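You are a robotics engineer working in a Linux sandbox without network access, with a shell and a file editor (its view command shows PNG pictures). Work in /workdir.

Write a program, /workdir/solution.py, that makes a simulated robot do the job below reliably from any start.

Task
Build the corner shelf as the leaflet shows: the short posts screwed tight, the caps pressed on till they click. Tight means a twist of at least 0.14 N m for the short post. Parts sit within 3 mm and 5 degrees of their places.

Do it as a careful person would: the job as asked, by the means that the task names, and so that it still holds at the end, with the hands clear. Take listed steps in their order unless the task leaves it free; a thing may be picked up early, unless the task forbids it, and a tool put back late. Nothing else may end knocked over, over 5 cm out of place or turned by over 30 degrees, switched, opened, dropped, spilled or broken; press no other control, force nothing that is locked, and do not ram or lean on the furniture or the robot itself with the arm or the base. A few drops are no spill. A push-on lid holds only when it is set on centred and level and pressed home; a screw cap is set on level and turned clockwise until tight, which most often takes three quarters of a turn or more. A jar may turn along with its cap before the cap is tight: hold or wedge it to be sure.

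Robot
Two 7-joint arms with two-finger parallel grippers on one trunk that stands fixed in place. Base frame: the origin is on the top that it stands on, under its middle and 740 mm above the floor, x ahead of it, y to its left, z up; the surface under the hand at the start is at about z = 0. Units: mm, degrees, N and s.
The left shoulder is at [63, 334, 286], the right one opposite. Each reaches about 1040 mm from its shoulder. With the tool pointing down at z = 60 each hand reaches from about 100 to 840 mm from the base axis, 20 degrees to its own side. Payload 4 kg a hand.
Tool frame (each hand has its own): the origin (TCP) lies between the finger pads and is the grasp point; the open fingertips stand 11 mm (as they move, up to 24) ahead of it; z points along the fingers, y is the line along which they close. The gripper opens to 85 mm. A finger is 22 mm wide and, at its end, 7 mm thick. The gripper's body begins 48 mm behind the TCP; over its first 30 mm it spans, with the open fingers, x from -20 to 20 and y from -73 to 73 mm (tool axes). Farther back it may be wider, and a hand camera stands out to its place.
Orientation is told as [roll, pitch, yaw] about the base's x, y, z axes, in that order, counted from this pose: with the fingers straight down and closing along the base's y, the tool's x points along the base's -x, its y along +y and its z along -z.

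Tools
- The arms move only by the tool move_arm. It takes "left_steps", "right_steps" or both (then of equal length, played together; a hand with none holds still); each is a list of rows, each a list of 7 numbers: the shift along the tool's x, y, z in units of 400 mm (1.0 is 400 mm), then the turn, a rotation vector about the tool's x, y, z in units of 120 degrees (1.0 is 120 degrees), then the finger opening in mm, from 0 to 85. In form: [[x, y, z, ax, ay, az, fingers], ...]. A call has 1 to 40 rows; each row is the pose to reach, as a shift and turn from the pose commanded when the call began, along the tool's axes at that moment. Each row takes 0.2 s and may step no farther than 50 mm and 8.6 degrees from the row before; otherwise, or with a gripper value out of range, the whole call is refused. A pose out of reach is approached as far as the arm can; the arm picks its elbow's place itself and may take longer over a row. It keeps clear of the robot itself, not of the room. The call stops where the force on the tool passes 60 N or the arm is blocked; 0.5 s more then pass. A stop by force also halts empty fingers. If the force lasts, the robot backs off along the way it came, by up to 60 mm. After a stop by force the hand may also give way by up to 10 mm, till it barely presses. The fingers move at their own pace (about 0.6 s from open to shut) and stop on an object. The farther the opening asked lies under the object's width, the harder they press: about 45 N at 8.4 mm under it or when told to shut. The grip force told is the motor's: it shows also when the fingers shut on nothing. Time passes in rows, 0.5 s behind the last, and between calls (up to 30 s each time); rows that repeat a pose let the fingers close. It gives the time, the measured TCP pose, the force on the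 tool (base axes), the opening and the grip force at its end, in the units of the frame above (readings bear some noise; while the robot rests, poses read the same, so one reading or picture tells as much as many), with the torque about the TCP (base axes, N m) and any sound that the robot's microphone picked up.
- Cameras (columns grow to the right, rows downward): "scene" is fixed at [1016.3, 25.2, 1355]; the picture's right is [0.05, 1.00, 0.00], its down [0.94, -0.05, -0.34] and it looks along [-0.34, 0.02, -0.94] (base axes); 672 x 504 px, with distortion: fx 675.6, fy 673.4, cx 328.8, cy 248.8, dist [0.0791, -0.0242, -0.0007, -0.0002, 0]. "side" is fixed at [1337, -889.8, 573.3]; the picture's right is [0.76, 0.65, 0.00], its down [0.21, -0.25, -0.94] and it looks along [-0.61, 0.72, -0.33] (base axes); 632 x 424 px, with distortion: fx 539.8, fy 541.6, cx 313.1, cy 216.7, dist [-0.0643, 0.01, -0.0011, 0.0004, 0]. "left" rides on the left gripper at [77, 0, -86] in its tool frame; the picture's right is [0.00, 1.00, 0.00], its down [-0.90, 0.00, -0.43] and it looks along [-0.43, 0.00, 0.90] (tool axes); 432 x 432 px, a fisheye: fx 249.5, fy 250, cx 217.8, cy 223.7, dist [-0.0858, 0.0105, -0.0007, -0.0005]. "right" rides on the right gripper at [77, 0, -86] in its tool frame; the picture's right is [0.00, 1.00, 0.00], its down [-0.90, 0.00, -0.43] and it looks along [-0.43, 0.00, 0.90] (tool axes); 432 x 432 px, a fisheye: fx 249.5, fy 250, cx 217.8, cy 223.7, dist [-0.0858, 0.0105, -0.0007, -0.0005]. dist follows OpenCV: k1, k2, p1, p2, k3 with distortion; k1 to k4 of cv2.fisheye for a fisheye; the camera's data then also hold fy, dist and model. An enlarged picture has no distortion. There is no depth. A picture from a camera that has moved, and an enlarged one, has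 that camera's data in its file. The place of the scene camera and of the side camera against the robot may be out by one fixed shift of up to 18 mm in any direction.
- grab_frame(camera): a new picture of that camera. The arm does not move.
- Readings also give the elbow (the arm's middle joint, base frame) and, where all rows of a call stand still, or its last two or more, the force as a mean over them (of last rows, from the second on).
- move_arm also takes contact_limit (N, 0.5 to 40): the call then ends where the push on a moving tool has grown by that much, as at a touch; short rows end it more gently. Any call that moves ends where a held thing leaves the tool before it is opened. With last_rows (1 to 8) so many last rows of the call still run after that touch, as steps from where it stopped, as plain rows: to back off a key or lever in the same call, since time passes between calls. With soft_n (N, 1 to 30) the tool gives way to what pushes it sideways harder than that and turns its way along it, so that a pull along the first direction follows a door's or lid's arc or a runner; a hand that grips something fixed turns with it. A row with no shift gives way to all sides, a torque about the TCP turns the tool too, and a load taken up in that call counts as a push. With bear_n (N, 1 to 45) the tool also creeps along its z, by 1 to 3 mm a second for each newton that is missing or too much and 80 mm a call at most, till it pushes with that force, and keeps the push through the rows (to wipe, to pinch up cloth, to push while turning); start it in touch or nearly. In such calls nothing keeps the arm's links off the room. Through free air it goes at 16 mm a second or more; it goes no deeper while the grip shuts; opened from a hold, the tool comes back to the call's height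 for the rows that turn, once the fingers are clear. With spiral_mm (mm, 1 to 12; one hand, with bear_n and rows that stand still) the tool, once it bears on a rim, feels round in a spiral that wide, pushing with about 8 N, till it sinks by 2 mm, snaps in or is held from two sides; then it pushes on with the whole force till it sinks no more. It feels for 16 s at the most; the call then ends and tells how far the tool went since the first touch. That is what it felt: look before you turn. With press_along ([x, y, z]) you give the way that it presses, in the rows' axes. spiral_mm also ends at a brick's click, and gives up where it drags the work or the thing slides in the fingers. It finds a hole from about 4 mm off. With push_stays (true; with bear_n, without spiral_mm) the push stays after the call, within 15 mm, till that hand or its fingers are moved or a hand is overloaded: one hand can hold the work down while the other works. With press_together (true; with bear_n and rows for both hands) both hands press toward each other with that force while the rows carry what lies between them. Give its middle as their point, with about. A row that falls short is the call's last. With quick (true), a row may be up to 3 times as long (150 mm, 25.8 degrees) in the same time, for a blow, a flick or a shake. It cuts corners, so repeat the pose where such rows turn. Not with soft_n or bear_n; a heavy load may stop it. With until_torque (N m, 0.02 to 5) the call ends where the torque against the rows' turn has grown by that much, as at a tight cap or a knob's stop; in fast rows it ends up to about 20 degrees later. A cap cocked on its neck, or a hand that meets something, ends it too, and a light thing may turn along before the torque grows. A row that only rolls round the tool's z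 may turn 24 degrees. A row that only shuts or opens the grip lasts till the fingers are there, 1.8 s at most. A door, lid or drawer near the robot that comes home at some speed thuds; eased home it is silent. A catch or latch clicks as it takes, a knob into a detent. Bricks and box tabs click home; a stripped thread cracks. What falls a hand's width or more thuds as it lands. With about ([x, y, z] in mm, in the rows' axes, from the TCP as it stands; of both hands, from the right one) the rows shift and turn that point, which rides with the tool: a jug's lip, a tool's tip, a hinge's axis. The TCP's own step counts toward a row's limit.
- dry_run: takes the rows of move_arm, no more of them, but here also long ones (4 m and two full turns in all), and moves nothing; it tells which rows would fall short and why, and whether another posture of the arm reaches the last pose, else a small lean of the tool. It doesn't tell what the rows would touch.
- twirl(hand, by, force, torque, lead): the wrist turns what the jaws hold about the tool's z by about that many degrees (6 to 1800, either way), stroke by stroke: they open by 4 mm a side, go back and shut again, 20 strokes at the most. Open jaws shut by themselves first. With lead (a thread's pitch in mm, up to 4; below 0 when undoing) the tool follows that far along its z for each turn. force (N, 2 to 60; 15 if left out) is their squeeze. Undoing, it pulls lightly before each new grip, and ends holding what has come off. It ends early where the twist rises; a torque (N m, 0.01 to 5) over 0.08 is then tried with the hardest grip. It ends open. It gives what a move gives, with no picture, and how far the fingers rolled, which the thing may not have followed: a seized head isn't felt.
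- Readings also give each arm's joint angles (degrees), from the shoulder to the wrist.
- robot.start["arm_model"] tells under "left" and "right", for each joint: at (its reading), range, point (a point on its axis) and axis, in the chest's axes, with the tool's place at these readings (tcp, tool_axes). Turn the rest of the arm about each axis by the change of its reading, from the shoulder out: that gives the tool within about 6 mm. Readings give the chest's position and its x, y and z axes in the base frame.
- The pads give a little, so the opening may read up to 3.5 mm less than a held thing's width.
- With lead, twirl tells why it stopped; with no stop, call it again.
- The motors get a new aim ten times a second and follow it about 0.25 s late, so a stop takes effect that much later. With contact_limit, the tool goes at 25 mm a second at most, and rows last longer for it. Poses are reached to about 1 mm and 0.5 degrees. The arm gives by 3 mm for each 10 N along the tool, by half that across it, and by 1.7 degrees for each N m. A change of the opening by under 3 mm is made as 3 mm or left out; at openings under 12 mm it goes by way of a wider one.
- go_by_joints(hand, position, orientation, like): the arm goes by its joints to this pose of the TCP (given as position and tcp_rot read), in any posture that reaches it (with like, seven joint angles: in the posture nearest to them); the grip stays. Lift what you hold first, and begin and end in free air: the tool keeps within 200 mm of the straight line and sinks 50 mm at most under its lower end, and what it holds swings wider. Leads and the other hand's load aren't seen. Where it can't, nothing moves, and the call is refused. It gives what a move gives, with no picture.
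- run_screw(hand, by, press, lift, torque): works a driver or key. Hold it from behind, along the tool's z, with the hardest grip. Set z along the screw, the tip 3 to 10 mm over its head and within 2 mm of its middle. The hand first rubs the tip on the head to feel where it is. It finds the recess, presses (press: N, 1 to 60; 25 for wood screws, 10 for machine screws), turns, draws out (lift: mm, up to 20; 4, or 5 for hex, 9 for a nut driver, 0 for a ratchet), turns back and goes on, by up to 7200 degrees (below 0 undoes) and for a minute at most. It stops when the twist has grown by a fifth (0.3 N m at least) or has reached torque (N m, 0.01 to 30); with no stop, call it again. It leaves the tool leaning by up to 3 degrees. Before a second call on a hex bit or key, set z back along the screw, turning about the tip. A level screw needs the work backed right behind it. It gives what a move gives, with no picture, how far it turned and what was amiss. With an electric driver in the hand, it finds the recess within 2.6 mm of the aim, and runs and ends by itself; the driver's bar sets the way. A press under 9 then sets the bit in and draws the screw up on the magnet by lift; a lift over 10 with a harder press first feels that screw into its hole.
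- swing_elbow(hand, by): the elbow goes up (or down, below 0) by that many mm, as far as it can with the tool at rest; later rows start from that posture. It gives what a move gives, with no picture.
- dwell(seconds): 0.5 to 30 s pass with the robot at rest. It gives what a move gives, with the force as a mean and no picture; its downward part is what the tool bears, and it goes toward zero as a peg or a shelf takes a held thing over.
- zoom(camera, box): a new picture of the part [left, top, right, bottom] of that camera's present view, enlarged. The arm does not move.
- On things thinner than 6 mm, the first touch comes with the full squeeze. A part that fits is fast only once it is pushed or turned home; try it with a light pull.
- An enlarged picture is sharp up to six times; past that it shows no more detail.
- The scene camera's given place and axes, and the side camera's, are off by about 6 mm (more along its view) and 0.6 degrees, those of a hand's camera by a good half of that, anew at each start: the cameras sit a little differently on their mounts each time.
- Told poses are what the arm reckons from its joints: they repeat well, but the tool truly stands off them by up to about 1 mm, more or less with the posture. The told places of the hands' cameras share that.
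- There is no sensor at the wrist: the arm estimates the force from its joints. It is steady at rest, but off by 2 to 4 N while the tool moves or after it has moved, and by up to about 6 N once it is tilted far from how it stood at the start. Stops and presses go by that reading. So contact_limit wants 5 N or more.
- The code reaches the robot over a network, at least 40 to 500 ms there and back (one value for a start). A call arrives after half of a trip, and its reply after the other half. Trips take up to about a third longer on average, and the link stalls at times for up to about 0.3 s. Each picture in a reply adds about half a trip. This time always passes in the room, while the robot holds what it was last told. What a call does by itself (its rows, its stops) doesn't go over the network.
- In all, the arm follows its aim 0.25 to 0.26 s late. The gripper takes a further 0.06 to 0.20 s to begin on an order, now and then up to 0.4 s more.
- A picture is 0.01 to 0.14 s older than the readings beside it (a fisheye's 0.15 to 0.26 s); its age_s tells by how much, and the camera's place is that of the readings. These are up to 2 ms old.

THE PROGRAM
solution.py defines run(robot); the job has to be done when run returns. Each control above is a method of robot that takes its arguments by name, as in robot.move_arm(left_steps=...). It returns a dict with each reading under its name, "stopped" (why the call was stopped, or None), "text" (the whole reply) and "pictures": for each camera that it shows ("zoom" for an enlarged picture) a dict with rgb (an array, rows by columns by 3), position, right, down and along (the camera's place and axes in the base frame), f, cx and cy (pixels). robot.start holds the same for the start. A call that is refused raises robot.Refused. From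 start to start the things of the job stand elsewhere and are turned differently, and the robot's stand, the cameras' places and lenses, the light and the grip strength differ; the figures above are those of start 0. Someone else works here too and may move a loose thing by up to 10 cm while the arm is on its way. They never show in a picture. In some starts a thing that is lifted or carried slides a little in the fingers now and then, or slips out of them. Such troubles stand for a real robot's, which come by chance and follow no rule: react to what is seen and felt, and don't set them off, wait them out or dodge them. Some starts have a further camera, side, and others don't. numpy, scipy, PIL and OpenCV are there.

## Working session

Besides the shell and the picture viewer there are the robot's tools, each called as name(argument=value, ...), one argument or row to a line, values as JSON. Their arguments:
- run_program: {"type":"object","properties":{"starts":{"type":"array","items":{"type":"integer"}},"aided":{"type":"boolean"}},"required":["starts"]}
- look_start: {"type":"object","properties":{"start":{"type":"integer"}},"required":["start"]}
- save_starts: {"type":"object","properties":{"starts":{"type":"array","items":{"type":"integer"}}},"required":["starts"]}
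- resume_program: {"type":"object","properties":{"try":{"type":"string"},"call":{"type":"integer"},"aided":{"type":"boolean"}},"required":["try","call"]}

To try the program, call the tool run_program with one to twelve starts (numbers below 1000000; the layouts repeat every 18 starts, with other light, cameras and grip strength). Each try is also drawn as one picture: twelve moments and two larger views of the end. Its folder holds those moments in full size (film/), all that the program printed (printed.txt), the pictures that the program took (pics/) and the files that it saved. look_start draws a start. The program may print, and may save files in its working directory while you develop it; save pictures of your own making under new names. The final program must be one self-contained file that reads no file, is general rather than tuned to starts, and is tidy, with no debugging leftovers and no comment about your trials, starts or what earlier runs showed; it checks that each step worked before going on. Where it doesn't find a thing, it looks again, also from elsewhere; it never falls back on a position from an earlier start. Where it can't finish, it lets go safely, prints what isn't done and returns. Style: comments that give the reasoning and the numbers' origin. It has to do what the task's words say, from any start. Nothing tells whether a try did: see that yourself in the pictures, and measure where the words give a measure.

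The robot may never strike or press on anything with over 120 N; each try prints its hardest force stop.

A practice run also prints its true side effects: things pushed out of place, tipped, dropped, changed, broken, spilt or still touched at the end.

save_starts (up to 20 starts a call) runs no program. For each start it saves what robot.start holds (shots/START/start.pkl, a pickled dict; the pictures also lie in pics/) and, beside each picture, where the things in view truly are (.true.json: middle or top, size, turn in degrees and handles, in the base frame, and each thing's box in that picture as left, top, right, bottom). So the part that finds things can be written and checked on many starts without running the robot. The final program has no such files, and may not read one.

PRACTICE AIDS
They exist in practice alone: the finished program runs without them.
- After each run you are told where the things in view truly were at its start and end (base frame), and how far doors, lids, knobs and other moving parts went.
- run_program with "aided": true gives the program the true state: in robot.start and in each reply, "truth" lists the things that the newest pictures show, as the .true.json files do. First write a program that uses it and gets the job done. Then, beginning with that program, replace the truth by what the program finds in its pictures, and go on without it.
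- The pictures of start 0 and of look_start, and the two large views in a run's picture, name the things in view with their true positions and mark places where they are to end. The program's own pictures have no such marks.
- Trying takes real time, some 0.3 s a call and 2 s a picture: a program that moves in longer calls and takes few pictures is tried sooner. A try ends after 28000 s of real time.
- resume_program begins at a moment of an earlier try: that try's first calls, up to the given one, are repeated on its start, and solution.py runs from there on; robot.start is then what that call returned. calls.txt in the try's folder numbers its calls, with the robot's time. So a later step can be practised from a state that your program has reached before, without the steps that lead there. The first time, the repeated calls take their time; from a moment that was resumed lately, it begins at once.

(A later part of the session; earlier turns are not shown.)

```bash
cd /workdir && cat dev/g_job.py
```

```text
# ---------------------------------------------------------------------------------------------
# Finding the kit and handling its parts.
# ---------------------------------------------------------------------------------------------

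KIT = {SHORT: 3, LONG: 3, CAP: 3, HOLED: 2}


def mat_shades(base, views):
    """How the board's mat looks in these pictures: the coolest third of what shows of the board."""
    grid = np.stack(np.meshgrid(*(np.arange(a + 10, b - 10, 5) for a, b in BOARD.T), [BOARD_TOP]), -1)
    colours = np.vstack([view.sample(view.project(base(grid[:, :, 0]))).reshape(-1, 4) for view in views])
    found = shades(colours[colours[:, 3] > 0.999])
    return np.median(found[found[:, 1] <= np.percentile(found[:, 1], 33)], axis=0)


def sight_bottom(view, centre, half):
    """The bottom tier's pose from one picture, if it lies level within `half` of `centre`."""
    rough = spot(view, HOLED, attitudes(HOLED), centre, half, 3, 1)[0][1]
    return fit_tier(BOTTOM, rough, [view], (20, 20, 0.1, 0.1, 0.1, 5), 8)


def overlap(a, b):
    """Whether the core of round part a lies in b, so that not both can be real."""
    core = a.kind.middle + (a.kind.skin - a.kind.middle) * (0.5, 0.5, 0.8)
    return b.kind.distance(b.pose.inv()(a.pose(core))).min() < -1.5 or norm(a.middle - b.middle) < 15


def level_way(a, b):
    """How far apart two parts lie, seen from above."""
    return norm((a.middle - b.middle)[:2])


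def centred(kind, carried):
    """A round part's pose in the tool frame, once the pads have brought its axis between them."""
    R = swing(carried.axis, carried.axis * (1, 0, 1)) @ carried.R
    return Pose(carried(kind.middle) * (1, 0, 1), R) @ Pose(-kind.middle)


class Bench:
    """Both hands and the cameras, and the record of the room that they keep up."""

    def __init__(self, robot):
        self.robot, self.room = robot, None
        self.hands = [Hand(robot, name) for name in ("right", "left")]
        pictures = robot.start["pictures"]
        for hand in self.hands:
            hand.camera = Camera(pictures[hand.name], hand.pose.inv() @ camera_pose(pictures[hand.name]))
        self.scene = Camera(pictures["scene"], camera_pose(pictures["scene"]))
        self.busy = self.hands[0]

    def park(self, hand):
        if norm(hand.aim.p - hand.home.p) > 5:
            travel(self.room, hand, hand.home)

    def use(self, hand):
        """Only one arm is over the work at a time."""
        for other in self.hands:
            if other is not hand:
                self.park(other)
        self.busy = hand
        return hand

    def nearest(self, point):
        return self.use(self.hands[int(point[1] > 0)])

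    def overview(self, points):
        picture = self.robot.zoom(camera="scene", box=self.scene.box(Pose(), points))["pictures"]["zoom"]
        return View(picture, self.scene, Pose())

    def first_looks(self):
        """Pictures of the top in front of the robot: the scene camera's, and if need be each hand's."""
        area = corners((250, -280, 0), (700, 280, 0))
        yield self.overview(area)
        for hand in self.hands:
            travel(None, self.use(hand), camera_at(hand, vec(450, 0, 430), 90 * hand.side))
            yield snap(hand, area)[0]

    def set_up(self):
        """Finds the bottom tier, which lies in front of the robot between the other two,
        and calibrates all three cameras on it."""
        for hand in self.hands:
            hand.move(hand.aim + Z * max(390 - hand.aim.p[2], 0))
            hand.jump(hand.home)
        for view in self.first_looks():
            rough = sight_bottom(view, vec(470, 0, -TABLE_TOP), 150)
            bases = list(itertools.takewhile(bool, (self.calibrate(hand, rough) for hand in self.hands)))
            if len(bases) == 2:
                break
        else:
            raise Mishap("the bottom tier is not to be seen")
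        base = bases[0].towards(bases[1], 0.5)
        self.scene.mat = mat_shades(base, [self.overview(base(corners((*BOARD[0], 0), (*BOARD[1], 0))))])
        view = self.overview(base(corners((-40, -40, 0), (210, 210, 0))))
        # The scene camera's told place may be out by 18 mm: that shift is taken out first, then the small rest.
        seen = sight_bottom(view, base(BOTTOM.middle * (1, 1, 0)), 60)
        self.scene.told = self.scene.told + (base.p - seen.p)
        fit(BOTTOM, base, [view], np.full(6, 0.01), camera=self.scene)
        self.room = Room(Part(BOTTOM, base))

    def calibrate(self, hand, rough):
        """Six pictures from all round tell the tier's place apart from the camera's mounting error. The tier's height
        is known from the top that it stands on, which fixes the scale. Gives its pose, or None if it is not there."""
        middle, views = rough(vec(75, 75, 0)), []
        frame = rough(np.vstack([ring(195, 0, 8, span=90), corners((-20, -20, 0), (0, 190, 30))]))
        for side, lean, offset in ((-90, 0, (-60, -70, 270)), (-90, 0, (90, -30, 240)), (0, 0, (70, -60, 270)),
                                   (90, 0, (90, 40, 240)), (90, 0, (-60, 70, 270)),
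                                   (70 * hand.side, 25, (70, 170 * hand.side, 220))):
            travel(None, self.use(hand), hand.drawn_in(camera_at(hand, middle + offset, side, lean)))
            views += snap(hand, frame)
        self.park(hand)
        hand.camera.error = np.zeros(6)
        pose = sight_bottom(views[1], vec(*middle[:2], -TABLE_TOP), 60)
        pose = fit_tier(BOTTOM, pose, views, (20, 20, 0.3, 0.2, 0.2, 5), 7, (10, 8, 6, 4, 3, 2, 1.5, 1, 1), hand.camera)
        hand.camera.mat = mat_shades(pose, views)
        # It shows studs where the other two show holes.
        return pose if support(BOTTOM, pose, views) > max(0.45, support(HOLED, pose, views)) else None

    def missing(self, kind):
        return max(KIT[kind] - sum(part.kind is kind for part in self.room.parts), 0)

    def tiles(self):
        """The board and the table round it, in four enlarged pictures of the scene camera."""
        for hand in self.hands:
            self.park(hand)
        middles = self.room.jig([(165, y, BOARD_TOP) for y in (-305, -55, 195, 445)])
        return [(middle, self.overview(middle + corners((-260, -190, 0), (260, 190, 0)))) for middle in middles]

    def survey_tiers(self):
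        """Finds the loose tiers anew. One that the scene camera misses may have come down on the shelf."""
        room, tiles = self.room, self.tiles()
        before, built = room.loose(HOLED), [part for part in room.parts if part.built]
        room.parts = [part for part in room.parts if part not in before]
        hints = []
        for middle, view in tiles:
            found = spot(view.without(built), HOLED, attitudes(HOLED), middle + vec(-60, 0, 25), 150, 4, 2)
            hints += [(score, Part(HOLED, fit(HOLED, pose, [view], (10, 10, 3, 1, 1, 5)))) for score, pose in found]
        hints.sort(key=lambda hint: -hint[0])

        def fresh(part):
            return self.missing(HOLED) and all(level_way(part, other) > 80 for other in room.loose(HOLED))

        for score, part in hints:
            if score > 0.6 and fresh(part):
                room.parts.append(part)
        if self.missing(HOLED):
            top = max(part.pose(part.kind.skin)[:, 2].max() for part in built)
            self.inspect_tier(vec(*room.base.middle[:2], top), top - vec(0, 25, 50, 80))
        for _, part in hints[:5]:
            if fresh(part):
                self.inspect_tier(part.middle, room.board + vec(0, 25, 50, 80))

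    def inspect_tier(self, centre, heights):
        room = self.room
        views = look(room, self.nearest(centre), centre, 145, room.parts, [dome(centre, 145)])
        merit, part = tier_reading(room, views, centre, heights)
        if merit > 0.45:
            room.parts.append(part)
            return part
        return None

    def hints(self):
        """Where the scene camera makes out loose round parts: (score, part), the clearest first."""
        room, found = self.room, []
        for middle, view in self.tiles():
            view = view.without([part for part in room.parts if part.built or part.kind is HOLED])
            for kind, x in itertools.product(PEGS, (-125, 125)):
                found += [(score, Part(kind, pose))
                          for score, pose in spot(view, kind, attitudes(kind), middle + X * x, 126, 2, 5)]
        return sorted((hint for hint in found if not room.printed(hint[1])), key=lambda hint: -hint[0])

    def survey(self, wanted):
        """Brings the record of loose round parts up to date.
        The scene camera tells where to look, the close-ups what is there."""
        room, hints, looked = self.room, self.hints(), []
        likely = [hint for score, hint in hints if score > 0.45]

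        def follow(point, half=45.0):
            if all(norm(point - place) > 0.6 * half for place in looked):
                looked.append(point)
                with contextlib.suppress(OutOfSight):
                    self.inspect(point, half)

        def vacant(hint):
            return not any(overlap(hint, part) for part in room.parts)

        doubtful = [part for kind in PEGS for part in room.loose(kind)
                    if not any(hint.kind is kind and level_way(hint, part) < 12 for hint in likely)]
        # Upright long posts are in the hands' way, so they count as there until they have been looked for.
        tall = [Part(LONG, room.jig @ Pose(pin)) for pin in LONG_PINS if self.missing(LONG)]
        upright = [hint for hint in likely if hint.kind is LONG and hint.tilt < 10]
        for hint in tall + upright[:len(room.loose(LONG)) + self.missing(LONG)]:
            if vacant(hint):
                room.parts.append(hint)
                doubtful.insert(0, hint)
        for part in doubtful:
            if part in room.parts:
                follow(room.floor(part.middle))
        for hint in likely:
            if self.missing(hint.kind) and vacant(hint):
                follow(vec(*hint.middle[:2], room.board))
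        # What is still missing may have fallen onto a tier, or lie where the scene camera cannot make it out.
        tiers = [part for part in room.parts if part.built and isinstance(part.kind, Tier)]
        further = [(tier.middle, 75) for tier in [max(tiers, key=lambda tier: tier.middle[2])] + room.loose(HOLED)]
        faint = [hint for _, hint in hints if hint.kind is wanted and vacant(hint)]
        further += [(vec(*hint.middle[:2], room.board), 45) for hint in faint[:5]]
        grid = room.jig([(x, y, BOARD_TOP) for x in (-10, 115, 240) for y in range(-340, 560, 125)])
        further += [(point, 66) for point in sorted(grid, key=lambda point: norm(point - room.base.middle))]
        for point, half in further:
            if wanted in PEGS and self.missing(wanted):
                follow(point, half)

    def inspect(self, centre, half):
        """Renews what is known of the loose round parts whose middles lie within `half` of a place."""
        room = self.room

        def there(part):
            off = part.middle - centre
            return part.kind in PEGS and not part.built and np.abs(off[:2]).max() < half and -25 < off[2] < 75

        before = [part for part in room.parts if there(part)]
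        frame = np.vstack([dome(centre, half + 40)] + [frames(part)[0] for part in before])
        views = look(room, self.nearest(centre), centre, half + 40, before, [frame])
        unseen = [part for part in before if min(view.shows(part) for view in views) < 0.6]
        room.parts = [part for part in room.parts if part not in before]
        covers = [part for part in room.parts if part.middle[2] > centre[2] + 8 and (part.built or part.kind is HOLED)]
        views = [view.without(covers) for view in views]
        found = [entry for kind in PEGS for entry in readings(room, kind, views, centre, half + 6, before)]
        for merit, part in sorted(found, key=lambda entry: -entry[0]):
            # Edges in the arm's shadow are faint, so less will do for a part that lies as it was last seen.
            # One too many has to be plain to see; then another must have gone from its recorded place.
            known = any(old.kind is part.kind and norm(old.middle - part.middle) < 5
                        and angle(old.pose.axis, part.pose.axis) < 10 for old in before)
            least = 0.28 if known else 0.42 if self.missing(part.kind) else 0.62
            if merit > least and not any(overlap(part, other) for other in room.parts):
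                room.rest(part, views[0].pose.p / 2 + views[1].pose.p / 2)
                room.parts.append(part)
        # What was not in full view cannot be ruled out.
        room.parts += [part for part in unseen if not any(overlap(part, other) for other in room.parts)]
        return [part for part in room.parts if there(part)]

    def confirm(self, hand, part, tool):
        """A last look from close by, since the part may have been moved while the arm was on its way."""
        kind, room = part.kind, self.room
        covers = [other for other in room.parts if other.middle[2] > part.middle[2] + 10
                  and (other.kind is HOLED and not other.built or other.built and kind is BOTTOM)]
        views = [view.without(covers) for view in snap(hand, *frames(part))]
        if kind in PEGS:
            poses = [fit(kind, part.pose, views, (2, 2, 2, 1, 1, 1), (*wide, 2, 1.5, 1, 1)) for wide in ((), (5, 4, 3))]
        else:
            poses = [part.pose, fit_tier(kind, part.pose, views, (2, 2, 0.3, 0.2, 0.2, 1), 3)]
        merits = [support(kind, pose, views) for pose in poses]
        if max(merits) < 0.17:
            room.snags.append(tool)
            raise Mishap(f"a {kind.name} is no longer where it was")
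        seen = Part(kind, poses[int(merits[1] > merits[0] + 0.05)])
        if kind in PEGS:
            # One picture does not tell the depth, so only a level shift across the line of sight counts.
            ray, shift = unit(part.middle - views[0].pose.p), seen.middle - part.middle
            seen.pose = part.pose + (shift - ray * (shift @ ray)) * (1, 1, 0)
        part.pose = seen.pose

    def approach(self, hand, part, tool, opening):
        """Brings the open jaws round a part."""
        hold = part.pose.inv() @ tool
        self.use(hand).grip(opening)
        travel(self.room, hand, tool + tool.axis * -HOVER)
        self.confirm(hand, part, tool)
        tool = part.pose @ hold
        hand.settle(tool + tool.axis * -22)
        hand.move(hand.aim + tool.axis * 22, step=5, contact_limit=10)
        if norm(hand.pose.p - tool.p) > 3:
            self.room.snags.append(tool)
            raise Mishap(f"the fingers met something on their way to a {part.kind.name}")

    def drag_clear(self, part):
        """Slides a part into the open under the fingertips, whose rubber grips better than the board."""
        plan = plan_drag(self.room, self.hands, part) if part.kind is CAP or part.tilt > 45 else None
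        if plan is None:
            raise Mishap(f"there is no room to grip a {part.kind.name}")
        hand, tool, shift = plan
        self.use(hand).grip(STRADDLE)
        travel(self.room, hand, tool + Z * HOVER)
        self.confirm(hand, part, tool)
        hand.settle(tool + Z * 8)
        if hand.feel(Z * -14):
            hand.bear(6, line(hand.aim, hand.aim + shift, 3))
            part.pose = part.pose + shift
        hand.withdraw(Z * HOVER)

    def take(self, plan):
        """Grips a part as planned and lifts it."""
        room, hand, part = self.room, plan.hand, plan.part
        self.approach(hand, part, plan.pick, plan.pick_opening)
        hand.grip(0)
        hand.plan, hand.carried = plan, hand.pose.inv() @ part.pose
        self.check_grip(hand)
        if part.kind in PEGS:
            hand.carried = centred(part.kind, hand.carried)
            cloud = np.vstack([part.pose(part.kind.skin), hand.pose(gripper_skin(round(hand.width)))])
            shift = room.way_out(part, cloud)
            if shift is not None and shift.any():
                hand.move(hand.aim + shift, step=5, contact_limit=15)
        plan.pick = hand.aim
        if not hand.withdraw(Z * 40):
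            raise Mishap(f"a {part.kind.name} did not come up")
        self.check_grip(hand)

    def check_grip(self, hand):
        """The opening reads up to 3.5 mm under the width of what is held."""
        if not -4 < hand.width - hand.held.kind.width < 2.5:
            raise Mishap(f"a {hand.held.kind.name} is not in the {hand.name} hand as it should be")

    def look_in_hand(self, hand):
        """Measures how the held part sits now: it can slide and turn between the pads, but no more.
        One camera tells its depth only to some 3 mm, so the pose in which it was gripped stands
        unless the picture clearly speaks against it."""
        kind, carried, doubt, steady = hand.held.kind, hand.carried, vec(4, 4, 4, 4, 4, 1), np.full(6, 0.3)
        if kind in PEGS:
            # Turned so that its own y is the tool's, which makes the doubts easy to state.
            carried, doubt = carried @ Pose(R=turn(Z * (bearing(carried.R[1]) - 90))), vec(4, 0.5, 4, 0.5, 4, 0.1)
            # An upright part that slides does so along its axis.
            steady[2] = 3 if angle((hand.pose @ carried).axis, Z) < 10 else 0.3
        pads = Pose(Z * (fingertip(kind.width) - 8))
        near = [(0, 0, 0), (-7, 0, 0), (7, 0, 0), (0, 7, 0), (0, -5, 0), (0, 0, -8), (0, 0, 8)]
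        far = itertools.product((-10, 0, 10), (0, 10), range(-36, 37, 12))
        for margin, slides, least in ((12, near, 0.42), (30, far, 0.55)):
            views = snap(hand, *frames(Part(kind, hand.pose @ carried), margin))
            self.check_grip(hand)
            tool = views[0].carrier
            starts = [tool @ pads.nudged(vec(x, 0, z, 0, lean, 0)) @ pads.inv() @ carried for x, z, lean in slides]
            poses = [fit(kind, tool @ carried, views, steady, (*reaches, 2, 1.5, 1, 1)) for reaches in ((), (6, 4, 3))]
            poses += [fit(kind, start, views, doubt, (5, 4, 3, 2, 1.5, 1, 1)) for start in starts]
            trusts = [0.22, 0.17] + [0] * len(starts)
            merits = [support(kind, pose, views) + trust for pose, trust in zip(poses, trusts)]
            if max(merits) > least:
                hand.carried = tool.inv() @ poses[int(np.argmax(merits))]
                return
        raise Mishap(f"a {kind.name} is not to be seen in the {hand.name} hand")

    def let_go(self, hand):
        plan, hand.plan = hand.plan, None
        plan.part.pose = hand.pose @ hand.carried
        hand.grip(plan.place_opening)
        hand.withdraw(hand.aim.axis * -HOVER)

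    def set_down(self, plan):
        """Sets the held part down, feeling for what it comes to rest on."""
        hand = plan.hand
        hand.plan = plan
        travel(self.room, hand, plan.place + Z * 30)
        clear = 8
        try:
            self.look_in_hand(hand)
        except Mishap:
            clear = 30
        hand.move(plan.aimed(plan.goal) + Z * clear, step=10)
        hand.feel(Z * -(clear + 4))
        self.let_go(hand)

    def awkwardness(self, part):
        """The handiest part is taken first, which may free the others; but before all one that lies on a tier."""
        room = self.room
        shift, cost = room.way_out(part), plan_transfer(room, self.hands, part, [(0, part.pose)])[0]
        on_tier = room.floor(part.middle)[2] > room.board
        return cost + (10 if shift is None else norm(shift) / 10) + part.tilt / 30 - 20 * on_tier

    def fetch(self, kind, goal):
        """Gets a round part of this kind into a hand, held so that it can go to its goal, and gives the plan."""
        room = self.room
        if not room.loose(kind):
            raise Mishap(f"no {kind.name} is to be seen")
        part = min(room.loose(kind), key=self.awkwardness)
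        for _ in range(5):
            near = [found for found in self.inspect(room.floor(part.middle), 25) if found.kind is kind]
            if not near:
                raise Mishap(f"a {kind.name} is no longer where it was")
            part = min(near, key=lambda found: norm(found.middle - part.middle))
            plan, final = self.choose(part, goal)
            if plan is None:
                self.drag_clear(part)
                continue
            self.take(plan)
            if final:
                return plan
            self.set_down(plan)
        raise Mishap(f"a {kind.name} does not stay as it is set down")

    def choose(self, part, goal):
        """The next move for a part: to its goal if it can be turned upright on the way, else upright
        onto the board, else flat onto the board so that it can be stood up from there."""
        room, kind = self.room, part.kind

        def upright():
            return [(0.1 * rank, placed(kind, spot + kind.middle)) for rank, spot in enumerate(room.free_places(part))]

        def flat():
            poses = [placed(kind, spot + Z * kind.radius, heading(way))
                     for spot in room.free_places(part) for way in range(90, 271, 45)]
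            costs = [(gripping(room, self.hands, part, pose, (-45,)), pose) for pose in poses]
            return [(cost, pose) for cost, pose in costs if cost < np.inf and norm(pose.p - part.pose.p) > 15]

        best = np.inf, None, False
        for handicap, goals in ((0, lambda: [(0, goal)]), (6, upright), (7, flat)):
            if best[0] > handicap + 1:
                cost, plan = plan_transfer(room, self.hands, part, goals())
                if cost + handicap < best[0]:
                    best = cost + handicap, plan, handicap == 0
        return best[1:]


def frames(part, margin=9.0):
    """What to enlarge in order to measure a part: a round one as a whole, a tier by its three corners."""
    if isinstance(part.kind, Tier):
        return [part.pose(lathe([(0, 29 + margin), (LIP_TOP, 29 + margin)], seat)) for seat in SEATS]
    points = part.pose(part.kind.skin)
    return [np.vstack([points + step for step in margin * np.vstack([np.eye(3), -np.eye(3)])])]
```

```bash
cd /workdir && cat dev/h_build.py
```

```text
# ---------------------------------------------------------------------------------------------
# The leaflet's steps.
# ---------------------------------------------------------------------------------------------

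def apart(a, b):
    """How far two poses of a tier differ at its seats."""
    return float(np.linalg.norm(a(SEATS) - b(SEATS), axis=1).max())


class Place:
    """Where a part belongs: on a seat of a tier, or (a tier) over three posts."""

    def __init__(self, kind, on, seat=None):
        self.kind, self.on, self.seat = kind, on, seat
        self.part, self.fast = None, False

    @property
    def done(self):
        return self.part and (self.fast or self.kind not in (SHORT, CAP))

    @property
    def pose(self):
        if self.seat is not None:
            return self.on.part.pose @ Pose(self.seat)
        # The tier goes where its holes best match the tips of the posts.
        tips = np.array([post.part.pose(Z * post.kind.height) for post in self.on])
        have, want = ((points - points.mean(axis=0)) @ (1, 1j, 0) for points in (SEATS, tips))
        R = turn(Z * np.angle(np.vdot(have, want), deg=True))
        shoulder = self.on[0].pose.p[2] + self.on[0].kind.body + 0.5
        return Pose((*(tips.mean(axis=0) - R @ SEATS.mean(axis=0))[:2], shoulder), R)

    def fill(self, part):
        self.part, part.built = part, True


class Job(Bench):
    """The shelf's places in the leaflet's order, and how each is filled."""

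    def __init__(self, robot):
        super().__init__(robot)
        tier = Place(BOTTOM, None)
        self.places = [tier]
        for kind in (SHORT, LONG, CAP):
            self.places += [Place(kind, tier, seat) for seat in SEATS]
            if kind is not CAP:
                tier = Place(HOLED, self.places[-3:])
                self.places.append(tier)

    @property
    def to_do(self):
        return [place for place in self.places if not place.done]

    def strike(self, place):
        if place.part:
            self.room.parts.remove(place.part)
        place.part, place.fast = None, False

    def review(self, hand):
        """Measures the top tier and what stands on it, and strikes from the record what is not in its place."""
        room = self.room
        top = [place for place in self.places if isinstance(place.kind, Tier) and place.part][-1]
        above = [place for place in self.places if place.on is top]
        tier, height = top.part, PLATE + above[0].kind.height
        posts = [part for part in room.parts
                 if part.built and part.kind in PEGS and part.middle[2] > tier.pose.p[2] - 60]
        # If the tier looks amiss, the other hand's camera is asked as well.
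        for hand in sorted(self.hands, key=lambda other: other is not hand):
            views = look(room, self.use(hand), tier.middle + Z * height / 3, 125, room.parts,
                         [tier.pose(lathe([(0, 40), (height, 18)], seat)) for seat in SEATS])
            bare = [view.without(posts) for view in views]
            pose = fit_tier(tier.kind, tier.pose, bare, (3, 3, 2, 1, 1, 2), 4)
            level = levelled(pose, tier.pose.p[2])
            if support(tier.kind, pose, bare) > 0.4 and apart(pose, level) < 3:
                break
        else:
            for place in [top] + above if top.kind is HOLED else []:
                self.strike(place)
            raise Mishap(f"the {top.kind.name} does not lie as it should")
        tier.pose = level
        for k, place in enumerate(above):
            pose = fit(place.kind, place.pose, views[k::3], (1, 1, 4, 2, 2, 1), (6, 4, 3, 2, 1.5, 1, 1))
            high = pose.p[2] - place.pose.p[2]
            if support(place.kind, pose, views[k::3]) < 0.3 or high > PROUD[place.kind] + 3:
                self.strike(place)
                continue
            if not place.part:
                place.fill(Part(place.kind, pose))
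                room.parts.append(place.part)
            place.part.pose, place.fast = pose, place.fast and high < 3

    def set_on(self, place):
        """Sets a round part on its peg, and lets it go there."""
        kind = place.kind
        plan = self.fetch(kind, place.pose + Z * PROUD[kind])
        hand, peg = plan.hand, Part(PEGS[kind], place.pose)
        # From this height the camera sees the peg past the part, in the arm's posture for setting it on.
        travel(self.room, hand, plan.place + Z * (peg.kind.height + 36))
        views = snap(hand, *frames(peg))
        self.look_in_hand(hand)
        views = [view.without([Part(kind, hand.pose @ hand.carried)]) for view in views]
        seen = fit(peg.kind, peg.pose, views, (2, 2, 0.05, 0.1, 0.1, 0.1), (4, 3, 2, 1.5, 1, 1))
        seat = Pose((seen if support(peg.kind, seen, views) > 0.4 else peg.pose).p)
        tool = plan.aimed(seat)
        tool = tool + Z * self.sound_out(hand, place, tool)
        hand.settle(tool + Z * (peg.kind.height + 4))
        hand.sounds = ""
        hand.feel(Z * -(peg.kind.height + 7))

        def stuck(slack=0.0):
            high = hand.pose.p[2] - tool.p[2]
            return "snap" not in hand.sounds and high > (PROUD[kind] + peg.kind.straight) / 2 + slack

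        for width in (4, 7):
            if stuck():
                hand.bear(8, spiral_mm=width)
        # A thread takes hold at once and would bring the tier along, so in doubt a short post is not lifted again.
        if stuck(1.5 * (kind is SHORT)):
            raise Mishap(f"a {kind.name} does not go onto its {peg.kind.name}")
        self.let_go(hand)
        place.fill(plan.part)
        place.part.pose = seat + Z * PROUD[kind]
        place.fast = kind is CAP and "snap" in hand.sounds

    def sound_out(self, hand, place, tool):
        """Touches the tier beside the peg with the held part, and tells how much higher than reckoned the tool then is.
        On and in the peg differ by as little as 4 mm, which pictures alone cannot tell."""
        inward, clear = bearing(place.on.part.middle - place.pose.p), PEGS[place.kind].height + 8
        gripper = tool(gripper_skin(round(hand.width)))
        aside = max((heading(inward + way) * 25 for way in (0, -20, 20, -40, 40)),
                    key=lambda shift: self.room.gap(gripper + shift, [hand.held], 12))
        hand.move(tool + aside + Z * (clear + 12), step=15)
        if not hand.feel(Z * -(clear + 12 + 15)):
            raise Mishap(f"a {place.kind.name} does not meet the tier")
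        high = hand.pose.p[2] - tool.p[2]
        hand.withdraw(Z * clear)
        return high

    def from_above(self, part, hold):
        """The hand and the tool pose for working along the axis of a part that stands in its place."""
        options = []
        for hand, (_, tool) in itertools.product(self.hands, spun(Pose(part.pose.p), hold)):
            roll = abs(wrap(bearing(tool.R[:, 0]) - bearing(hand.aim.R[:, 0])))
            options.append((0.5 * (hand is not self.busy) + roll / 400, (hand, tool)))
        found = cheapest(options, lambda option: (crowding(self.room, option[0], part, option[1])[0], option))[1]
        if found is None:
            raise Mishap(f"there is no room to get at a {part.kind.name}")
        return found

    def tighten(self, place):
        """Four turns bring a post home. The twist asked is well over the 0.14 N m, as it is only estimated;
        the pads slip at about 0.4 N m, which the thread bears."""
        hand, tool = self.from_above(place.part, holds(SHORT, 0)[-1][1])
        self.approach(hand, place.part, tool, SHORT.width + 14)
        # A rise may be no more than the tier catching in its jig, so it has to come twice in a row.
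        place.fast = any(hand.twirl(1800, 0.2) and hand.twirl(45, 0.22) for _ in range(5))
        hand.grip(SHORT.width + 16)
        hand.withdraw(Z * 65)

    def press_home(self, place):
        """Presses on a cap's flat top with the shut fingers, no harder than it takes to click."""
        hand, tool = self.from_above(place.part, Pose(Z * (CAP.height + fingertip(0)), DOWN))
        self.use(hand).grip(0)
        travel(self.room, hand, tool + Z * 25)
        hand.settle(tool + Z * 6)
        hand.sounds = ""
        if hand.feel(Z * -17):
            for force in (12, 20, 28, 36, 45):
                if "snap" not in hand.sounds:
                    hand.bear(force)
            # If even the hardest press is silent, the cap has clicked before; the review tells if it is down.
            place.fast = True
        hand.withdraw(Z * 45)

    def square_up(self):
        """Screwing moves the bottom tier within the play of its jig. This slides it back to the middle if it is off
        by more than the cameras' error of a good millimetre, and tells whether it did."""
        room, base = self.room, self.room.base
        plan = apart(base.pose, room.jig) > 1.3 and plan_tier(room, self.hands, base, room.jig)[1]
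        if not plan:
            return False
        self.approach(plan.hand, base, plan.pick, plan.pick_opening)
        plan.hand.grip(0)
        plan.hand.settle(levelled(room.jig, 0) @ levelled(base.pose, 0).inv() @ plan.hand.pose)
        plan.hand.grip(plan.pick_opening)
        plan.hand.withdraw(Z * HOVER)
        base.pose = room.jig
        return True

    def take_tier(self, tier, goal):
        room = self.room
        room.parts.remove(tier)
        tier = self.inspect_tier(tier.middle, tier.pose.p[2] + vec(0, -20))
        if tier is None:
            raise Mishap("a holed tier is no longer where it was")
        plan = plan_tier(room, self.hands, tier, goal)[1]
        if plan is None:
            raise Mishap("there is no room to grip a holed tier")
        self.take(plan)
        return plan

    def lay_tier(self, place):
        room = self.room
        if not room.loose(HOLED):
            raise Mishap("no holed tier is to be seen")
        tier = min(room.loose(HOLED), key=lambda tier: plan_tier(room, self.hands, tier, place.pose)[0])
        self.review(self.nearest(tier.middle))
        for _ in range(2):
            if self.to_do[0] is place and place.on[0].kind is SHORT and self.square_up():
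                self.review(self.nearest(tier.middle))
        if self.to_do[0] is not place:
            raise Mishap("a post is not in its place")
        plan = self.take_tier(tier, place.pose)
        hand, clear = plan.hand, place.on[0].kind.height - place.on[0].kind.body
        for _ in range(3):
            travel(room, hand, plan.aimed(place.pose) + Z * (clear + 25))
            self.look_in_hand(hand)
            hand.settle(plan.aimed(place.pose) + Z * (clear + 5))
            hand.feel(Z * -(clear + 9))
            # A tier that catches on a spigot tips in the fingers, with too little force to be felt.
            self.look_in_hand(hand)
            if apart(hand.pose @ hand.carried, place.pose) < 4.5:
                break
            hand.withdraw(Z * (clear + 25))
        else:
            raise Mishap("a holed tier does not go over the spigots")
        self.let_go(hand)
        place.fill(plan.part)
        place.part.pose = place.pose

    def work_on(self, place):
        if place.kind is HOLED:
            self.lay_tier(place)
        elif not place.part:
            self.set_on(place)
        if not place.done:
            (self.tighten if place.kind is SHORT else self.press_home)(place)
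        self.review(self.busy)
        if not place.done:
            raise Mishap(f"a {place.kind.name} is not home")

    def free_hands(self):
        """Puts back what is still held, and takes both hands out of the work."""
        for hand in sorted(self.hands, key=lambda hand: hand is not self.busy):
            hand.rest()
            if hand.held and hand.width > hand.held.kind.width / 2:
                self.room.snags.append(hand.plan.place)
                hand.withdraw(Z * 30)
                self.set_down(hand.plan.undone())
            hand.plan = None
            if hand.pose.p[2] < 380:
                hand.grip(max(hand.width, 8) + 4 * (hand.reading("grasp_force") > 5))
                hand.withdraw(hand.pose.axis * -HOVER)
                hand.move(hand.drawn_in(Pose((*hand.aim.p[:2], 380), hand.aim.R)))
            self.park(hand)

    def take_stock(self):
        """Looks at everything anew."""
        if self.room is None:
            self.set_up()
            self.places[0].fill(self.room.base)
            self.survey_tiers()
        else:
            self.survey_tiers()
            self.clear_shelf()
            self.review(self.busy)
        if self.to_do:
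            self.survey(self.to_do[0].kind)

    def clear_shelf(self):
        """A tier that has come down on the shelf is in its place, or else goes back onto its rests."""
        room, place = self.room, next((place for place in self.to_do if place.kind is HOLED), None)
        for tier in room.loose(HOLED):
            if room.base.kind.distance(room.base.pose.inv()(tier.pose(HOLED.skin)) * (1, 1, 0)).min() > 2:
                continue
            if place is self.to_do[0] and apart(tier.pose, place.pose) < 4:
                place.fill(tier)
                tier.pose = place.pose
                continue
            rests = [room.jig @ Pose((0, y, REST_TOP)) for y in (-255, 255)]
            free = max(rests, key=lambda rest: room.gap(rest(HOLED.skin), [tier] + room.fixtures, 60))
            self.set_down(self.take_tier(tier, free))


def run(robot):
    job, setbacks = Job(robot), []
    # Each mishap leads to a fresh look at everything. Six at the same stage of the work end the attempt.
    while job.to_do and setbacks.count(len(job.to_do)) < 6:
        try:
            if setbacks:
                job.free_hands()
            job.take_stock()
            while job.to_do:
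                job.work_on(job.to_do[0])
        except Exception as error:      # a refused call or a fit that breaks down must not leave a part in mid-air
            trouble = error
            setbacks.append(len(job.to_do))
    with contextlib.suppress(Mishap, robot.Refused):
        job.free_hands()
    if job.to_do:
        print(f"Not done: {', '.join(place.kind.name for place in job.to_do)}. Last trouble: {trouble}")
```

```bash
cd /workdir && cat dev/e_room.py
```

```text
# ---------------------------------------------------------------------------------------------
# The room, as far as it is known, and the choice of grips in it.
# ---------------------------------------------------------------------------------------------

class Room:
    """The parts where they were last seen, and the furniture. That is laid out from the bottom tier's corner,
    as measured in pictures: jig, pins and rests are fixed to the kit board."""

    def __init__(self, base):
        self.base, self.parts = base, [base]
        self.jig, self.board = base.pose, base.pose.p[2] + BOARD_TOP
        base.built = True
        self.snags = []         # tool poses that have led to a mishap, so that the next go is made another way
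        bars = [((12, -15, -8), (158, 0, 6)), ((-15, 12, -8), (0, 158, 6))]
        drawers = [((-500, -900, -23), (91, -383, 59)), ((-500, -900, -23), (130, -420, 170))]
        next_bench = [((-500, 520, -23), (200, 900, 170))]
        pins = [((231, y - 4, -8), (239, y + 4, 0)) for y in (-250, -185, -120, 25, 85, 145)]
        pins += [((x - 6, y - 6, z), (x + 6, y + 6, 10)) for x, y, z in LONG_PINS]
        rests = [((x, y, -8), (x + 11, y + 77, REST_TOP)) for x in (39, 108) for y in (-222, 287)]
        stop = Part(Block((170, -17, -8), (184, 17, 6)), base.pose @ Pose(R=turn(45 * Z)))
        self.leaflet = Part(Block((-150, -140, 0), (0, 310, 310)), base.pose @ Pose((-50, 0, -23), turn(-22 * Y)))
        self.fixtures = [Part(Block(*block), base.pose) for block in bars + drawers + next_bench + pins + rests]
        self.fixtures += [stop, self.leaflet]

    def loose(self, kind):
        return [part for part in self.parts if part.kind is kind and not part.built]

    def printed(self, part):
        """The leaflet's pictures of the parts look much like the parts."""
        return self.leaflet.kind.distance(self.leaflet.pose.inv()([part.middle]))[0] < 30

    def height(self, points):
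        """How far the nearest of the points is off the table and the board."""
        local = self.jig.inv()(points)
        local = local[local[:, 2] < local[:, 2].min() + 20]
        return min(local[:, 2].min() - TABLE_TOP, to_box(local, (*BOARD[0], -99), (*BOARD[1], BOARD_TOP)).min())

    def gap(self, points, skip=(), enough=25.0):
        """How far the nearest of the points is off all things, up to `enough`."""
        low, high = points.min(axis=0), points.max(axis=0)
        for thing in self.parts + self.fixtures:
            middle, reach = thing.middle, thing.kind.size + max(enough, 0)
            if thing not in skip and norm(middle - np.clip(middle, low, high)) < reach:
                near = points[((points - middle) ** 2).sum(axis=1) < reach ** 2]
                if len(near):
                    enough = min(enough, thing.kind.distance(thing.pose.inv()(near)).min())
        return float(enough)

    def floor(self, point):
        """The place under a point at which a part would lie: on a tier, or else on the board."""
        tops = [tier.middle[2] for tier in self.parts if isinstance(tier.kind, Tier) and tier.middle[2] < point[2]
                and tier.kind.distance(tier.pose.inv()([(*point[:2], tier.middle[2] - 4)]))[0] < 0]
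        return vec(*point[:2], max(tops, default=self.board))

    def floating(self, part):
        """How far a part is off what could bear it; below 0 if it sticks in that."""
        def below(thing):
            if isinstance(thing.kind, Block):
                return thing.pose(thing.kind.high)[2] < part.middle[2]
            solid = thing.built or isinstance(thing.kind, Tier)
            return thing is not part and solid and thing.middle[2] < part.middle[2]

        points, others = part.pose(part.kind.skin), [thing for thing in self.parts + self.fixtures if not below(thing)]
        return min(self.height(points), self.gap(points, others, 60))

    def way_out(self, part, cloud=None):
        """The least level shift after which a part, or a cloud of points, can be lifted from under a tier's edge."""
        cloud = part.pose(part.kind.skin) if cloud is None else cloud
        least = min(self.gap(cloud, [part]), 2.5) - 1
        for length, way in [(0, 0), *itertools.product(range(10, 100, 10), range(0, 360, 30))]:
            path = [heading(way) * length + Z * up for up in range(5, 45, 6)]
            path += [heading(way) * along for along in range(length, 0, -8)]
            if all(self.gap(cloud + shift, [part], 5) > least for shift in path):
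                return heading(way) * (length and length + 5)
        return None

    def rest(self, part, eye):
        """Pictures tell the depth least well, but a loose part rests on something, mostly flat."""
        for axis in (Z, -Z, part.pose.axis * (1, 1, 0) + 1e-9):
            if angle(part.pose.axis, axis) < 4:
                part.pose = Pose(part.middle, swing(part.pose.axis, axis) @ part.pose.R) @ Pose(-part.kind.middle)
        ray = part.middle - eye
        part.pose = part.pose + ray * -np.clip(self.floating(part), -3, 3) / ray[2]

    def free_places(self, part, count=5):
        """Roomy spots on the board, apart from each other."""
        spots = self.jig([(x, y, BOARD_TOP) for x in range(100, 270, 12) for y in range(-280, 330, 12)])
        room = np.array([self.gap(spot[None] + 5 * Z, [part], 60) for spot in spots])
        room -= 0.02 * np.linalg.norm(spots - self.jig((180, 85, 0)), axis=1)
        for _ in range(count):
            best = spots[room.argmax()]
            room[np.linalg.norm(spots - best, axis=1) < 70] = -np.inf
            yield best


MOST_LEAN = 56.0       # beyond this the wrist comes down among the things on the board
SLANTS = [0] + [sign * slant for slant in (15, 30, 37, 45, 53, 60, 75, 90, 105, 120, 135) for sign in (1, -1)]
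HOVER = 45.0           # the hand stops this far short of a grip, and looks once more


@functools.lru_cache(maxsize=None)
def holds(kind, slant):
    """Tool poses in a round part's frame, the jaws across it and `slant` degrees off its axis,
    each with a cost that grows as less of the pads bears on it and as its weight gains leverage."""
    R, tip, straight = DOWN @ turn(Y * slant), fingertip(kind.width), kind.straight
    band = np.array([(x, 0, z) for x in (-2.5, 0, 2.5) for z in np.arange(0.5, straight)])
    found = []
    # Leaning that way, the camera looks down the part's axis: it cannot judge its tilt, and it hides the peg.
    blind = (15 <= slant <= 60) * (1.5 if kind is CAP else 4)
    for at in ([7.0] if kind is CAP else straight * vec(0.3, 0.5, 0.7, 0.87)):
        for depth in ((14.0,) if slant == 0 and kind is not CAP else (-1, 1, 3, 5, 7, 9)):
            for aside in ((0, -8, 8) if kind is CAP else (0,)):
                hold = Pose(Z * at - R @ vec(aside, 0, tip - depth), R)
                x, _, z = hold.inv()(band).T
                bearing_on = band[(abs(x) < 10.5) & (z < tip - 0.5) & (z > tip - 37)]
                length = len(bearing_on) / 3
                if length >= 4 and kind.distance(hold(gripper_skin(round(2 * kind.radius + 8)))).min() > 2:
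                    lever = (bearing_on[:, 2].mean() - 0.55 * straight) * np.sin(np.radians(slant))
                    slight = max(1 - length / min(straight, 20), 0)
                    found.append((blind + 3 * slight ** 2 + (lever / 30) ** 2 + (aside / 14) ** 2, hold))
    return found


def spun(pose, hold):
    """The tool poses that a hold gives on a round part: any way round if the part stands,
    with the jaws level if it lies. Each comes with the cost of its lean."""
    if abs(pose.axis[2]) > 0.96:
        spins = range(0, 360, 15)
    else:
        spins = bearing(pose.R[2]) + vec(0, 180)
    tools = (pose @ Pose(R=turn(Z * spin)) @ hold for spin in spins)
    return [((angle(tool.axis, -Z) / 60) ** 2, tool) for tool in tools if angle(tool.axis, -Z) < MOST_LEAN]


def cheapest(options, judge):
    """Of (cost, option) pairs, the one that is cheapest once `judge` has added its part.
    `judge` gives (further cost, result) and is slow, so hopeless options are not judged."""
    best = np.inf, None
    for cost, option in sorted(options, key=lambda pair: pair[0]):
        if cost > best[0] - 0.1:
            break
        further, result = judge(option)
        if cost + further < best[0]:
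            best = cost + further, result
    return best


def strain(hand, *poses):
    """Cost of the arm's posture at these poses."""
    cost = 0.0
    for pose in poses:
        q = hand.posture(pose)
        if q is None:
            return np.inf
        # Nearness to a joint's end, a nearly straight wrist, one that is bent backwards, and an elbow swung out.
        costs = ramp(hand.chain.margin(q), 25, 0), ramp(q[5], 35, 0), max(abs(q[4]) - 90, 0) / 30, abs(q[2]) / 50
        cost = max(cost, sum(costs))
    return cost


def crossing(hand, part):
    """Cost of reaching over to the other arm's side."""
    return 0.5 * (hand.side * part.middle[1] < 0)


def crowding(room, hand, part, tool):
    """Cost of opening and shutting the jaws round a part at this tool pose, and how wide they may open.
    Poses are reached to about 1 mm, so that is the least room that the hand is given."""
    width = part.kind.width
    if norm(hand.wrist(tool)) > REACH or room.height(tool(gripper_skin(round(width)))) < 1.3:
        return np.inf, None
    if any(norm(tool.p - snag.p) < 12 and norm(rotvec(tool.R.T @ snag.R)) < 20 for snag in room.snags):
        return np.inf, None
    best = np.inf, None
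    for extra, cost in ((14, 0), (9, 0.3), (5, 1.0)):
        skin = gripper_skin(round(width + extra))
        points = np.vstack([(tool + tool.axis * -back)(skin) for back in (0, 15, 30)])
        gap = room.gap(points, [part], 10)
        if gap > 1 and room.height(points) > 1.3:
            best = min(best, (cost + 3 * (1 - gap / 10) ** 2, (tool, width + extra)), key=lambda pair: pair[0])
        if best[0] < 0.3:
            break
    if best[1] is None:
        return best
    return best[0] + strain(hand, tool, tool + tool.axis * -HOVER), best[1]


class Transfer:
    """How a part gets from where it is to a goal."""

    def __init__(self, hand, part, hold, pick, place):
        self.hand, self.part, self.hold = hand, part, hold
        (self.pick, self.pick_opening), (self.place, self.place_opening) = pick, place
        self.goal = self.place @ hold.inv()

    def undone(self):
        """The transfer that puts the part back."""
        return Transfer(self.hand, self.part, self.hold, *[(self.pick, self.pick_opening)] * 2)

    def aimed(self, goal):
        """The tool pose that puts the part at a goal, for how it really sits in the hand."""
        carried = self.hand.carried
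        if isinstance(self.part.kind, Tier):
            return goal @ carried.inv()
        R = swing(self.place.R @ carried.axis, goal.axis) @ self.place.R
        return Pose(goal.p - R @ carried.p, R)


def gripping(room, hands, part, pose, slants):
    """Cost of the best grip at one of these slants, if the part lay in this pose."""
    options = [(cost + lean, (hand, tool)) for slant in slants for cost, hold in holds(part.kind, slant)
               for lean, tool in spun(pose, hold) for hand in hands]
    return cheapest(options, lambda option: crowding(room, option[0], part, option[1]))[0]


STRADDLE = 13.0        # at this opening the fingertips ride on a lying post's back without touching its neighbour


def plan_drag(room, hands, part):
    """How to slide a hemmed-in part to where it can be gripped: (hand, tool pose on its back, shift)."""
    kind, skin = part.kind, part.pose(part.kind.skin)
    spots = [part.middle] if kind is CAP else part.pose([Z * kind.body * share for share in (0.6, 0.35, 0.85)])
    sides = bearing(part.pose.axis) + np.arange(0, 360, 180 if 45 < part.tilt < 135 else 45)
    lift = Z * (fingertip(STRADDLE) + (kind.middle[2] if abs(part.pose.axis[2]) > 0.7 else kind.radius - 2))
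    tools = [(hand, Pose(spot + lift, down(side))) for spot in spots for side in sides
             for hand in sorted(hands, key=lambda hand: -hand.side * spot[1])]
    least = min(room.gap(skin, [part]), 1) - 2

    def judge(shift):
        path = np.linspace(0, shift, 8)
        if any(room.gap(skin + step, [part], 5) < least or room.height(skin + step) < -2.5 for step in path):
            return np.inf, None
        for hand, tool in tools:
            swept = np.vstack([tool(gripper_skin(STRADDLE)) + step for step in path])
            clear = room.gap(swept, [part], 5) > 1 and room.height(swept) > 1.3
            if clear and strain(hand, tool, tool + shift) < np.inf:
                return gripping(room, [hand], part, part.pose + shift, (0, 90, -90)), (hand, tool, shift)
        return np.inf, None

    options = []
    for way, length in itertools.product(range(0, 360, 15), (15, 30, 50, 70)):
        shift = heading(bearing(part.pose.axis) + way) * length
        spare = ((TABLE_EDGE - room.jig.inv()(part.middle + shift)[:2]) * (1, -1)).min()
        if spare > 12:
            options.append((length / 30 + 20 / spare, shift))
    return cheapest(options, judge)[1]


def plan_transfer(room, hands, part, goals):
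    """The cheapest transfer of a round part to one of the goals (poses with costs), and its cost."""
    def judge(option):
        hand, hold, picks = option
        pick_cost, pick = cheapest(picks, lambda tool: crowding(room, hand, part, tool))
        if pick is None:
            return np.inf, None
        places = [(cost + lean + 0.3 * (norm(hand.wrist(tool)) > 640), tool)
                  for cost, goal in goals for lean, tool in spun(goal, hold)]
        place_cost, place = cheapest(places, lambda tool: crowding(room, hand, part, tool))
        return pick_cost + place_cost - leans[id(hold)], place and Transfer(hand, part, hold, pick, place)

    options, leans = [], {}
    for slant in SLANTS if goals else ():
        for cost, hold in holds(part.kind, slant):
            picks, places = spun(part.pose, hold), spun(goals[0][1], hold)
            if not (picks and places):
                break
            leans[id(hold)] = min(lean for lean, _ in picks) + min(lean for lean, _ in places)
            options += [(cost + leans[id(hold)] + crossing(hand, part), (hand, hold, picks)) for hand in hands]
    return cheapest(options, judge)


def plan_tier(room, hands, tier, goal):
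    """A tier is held by a lip, level with its centre of mass (72 mm from the corner) so that it does not swing."""
    def judge(option):
        hand, hold = option
        (pick_cost, pick), (place_cost, place) = (crowding(room, hand, tier, pose @ hold) for pose in (tier.pose, goal))
        return pick_cost + place_cost, pick and place and Transfer(hand, tier, hold, pick, place)

    options, height = [], PLATE + 2.5 + fingertip(LIP_THICK)
    for along, (way, lip), back in itertools.product((72, 62, 85, 100), ((0, X), (90, Y)), (0, 180)):
        hold = Pose(lip * along + (X + Y - lip) * LIP_THICK / 2 + Z * height, down(way + back))
        options += [(abs(along - 72) / 15 + back / 180 + crossing(hand, tier), (hand, hold)) for hand in hands]
    return cheapest(options, judge)
```

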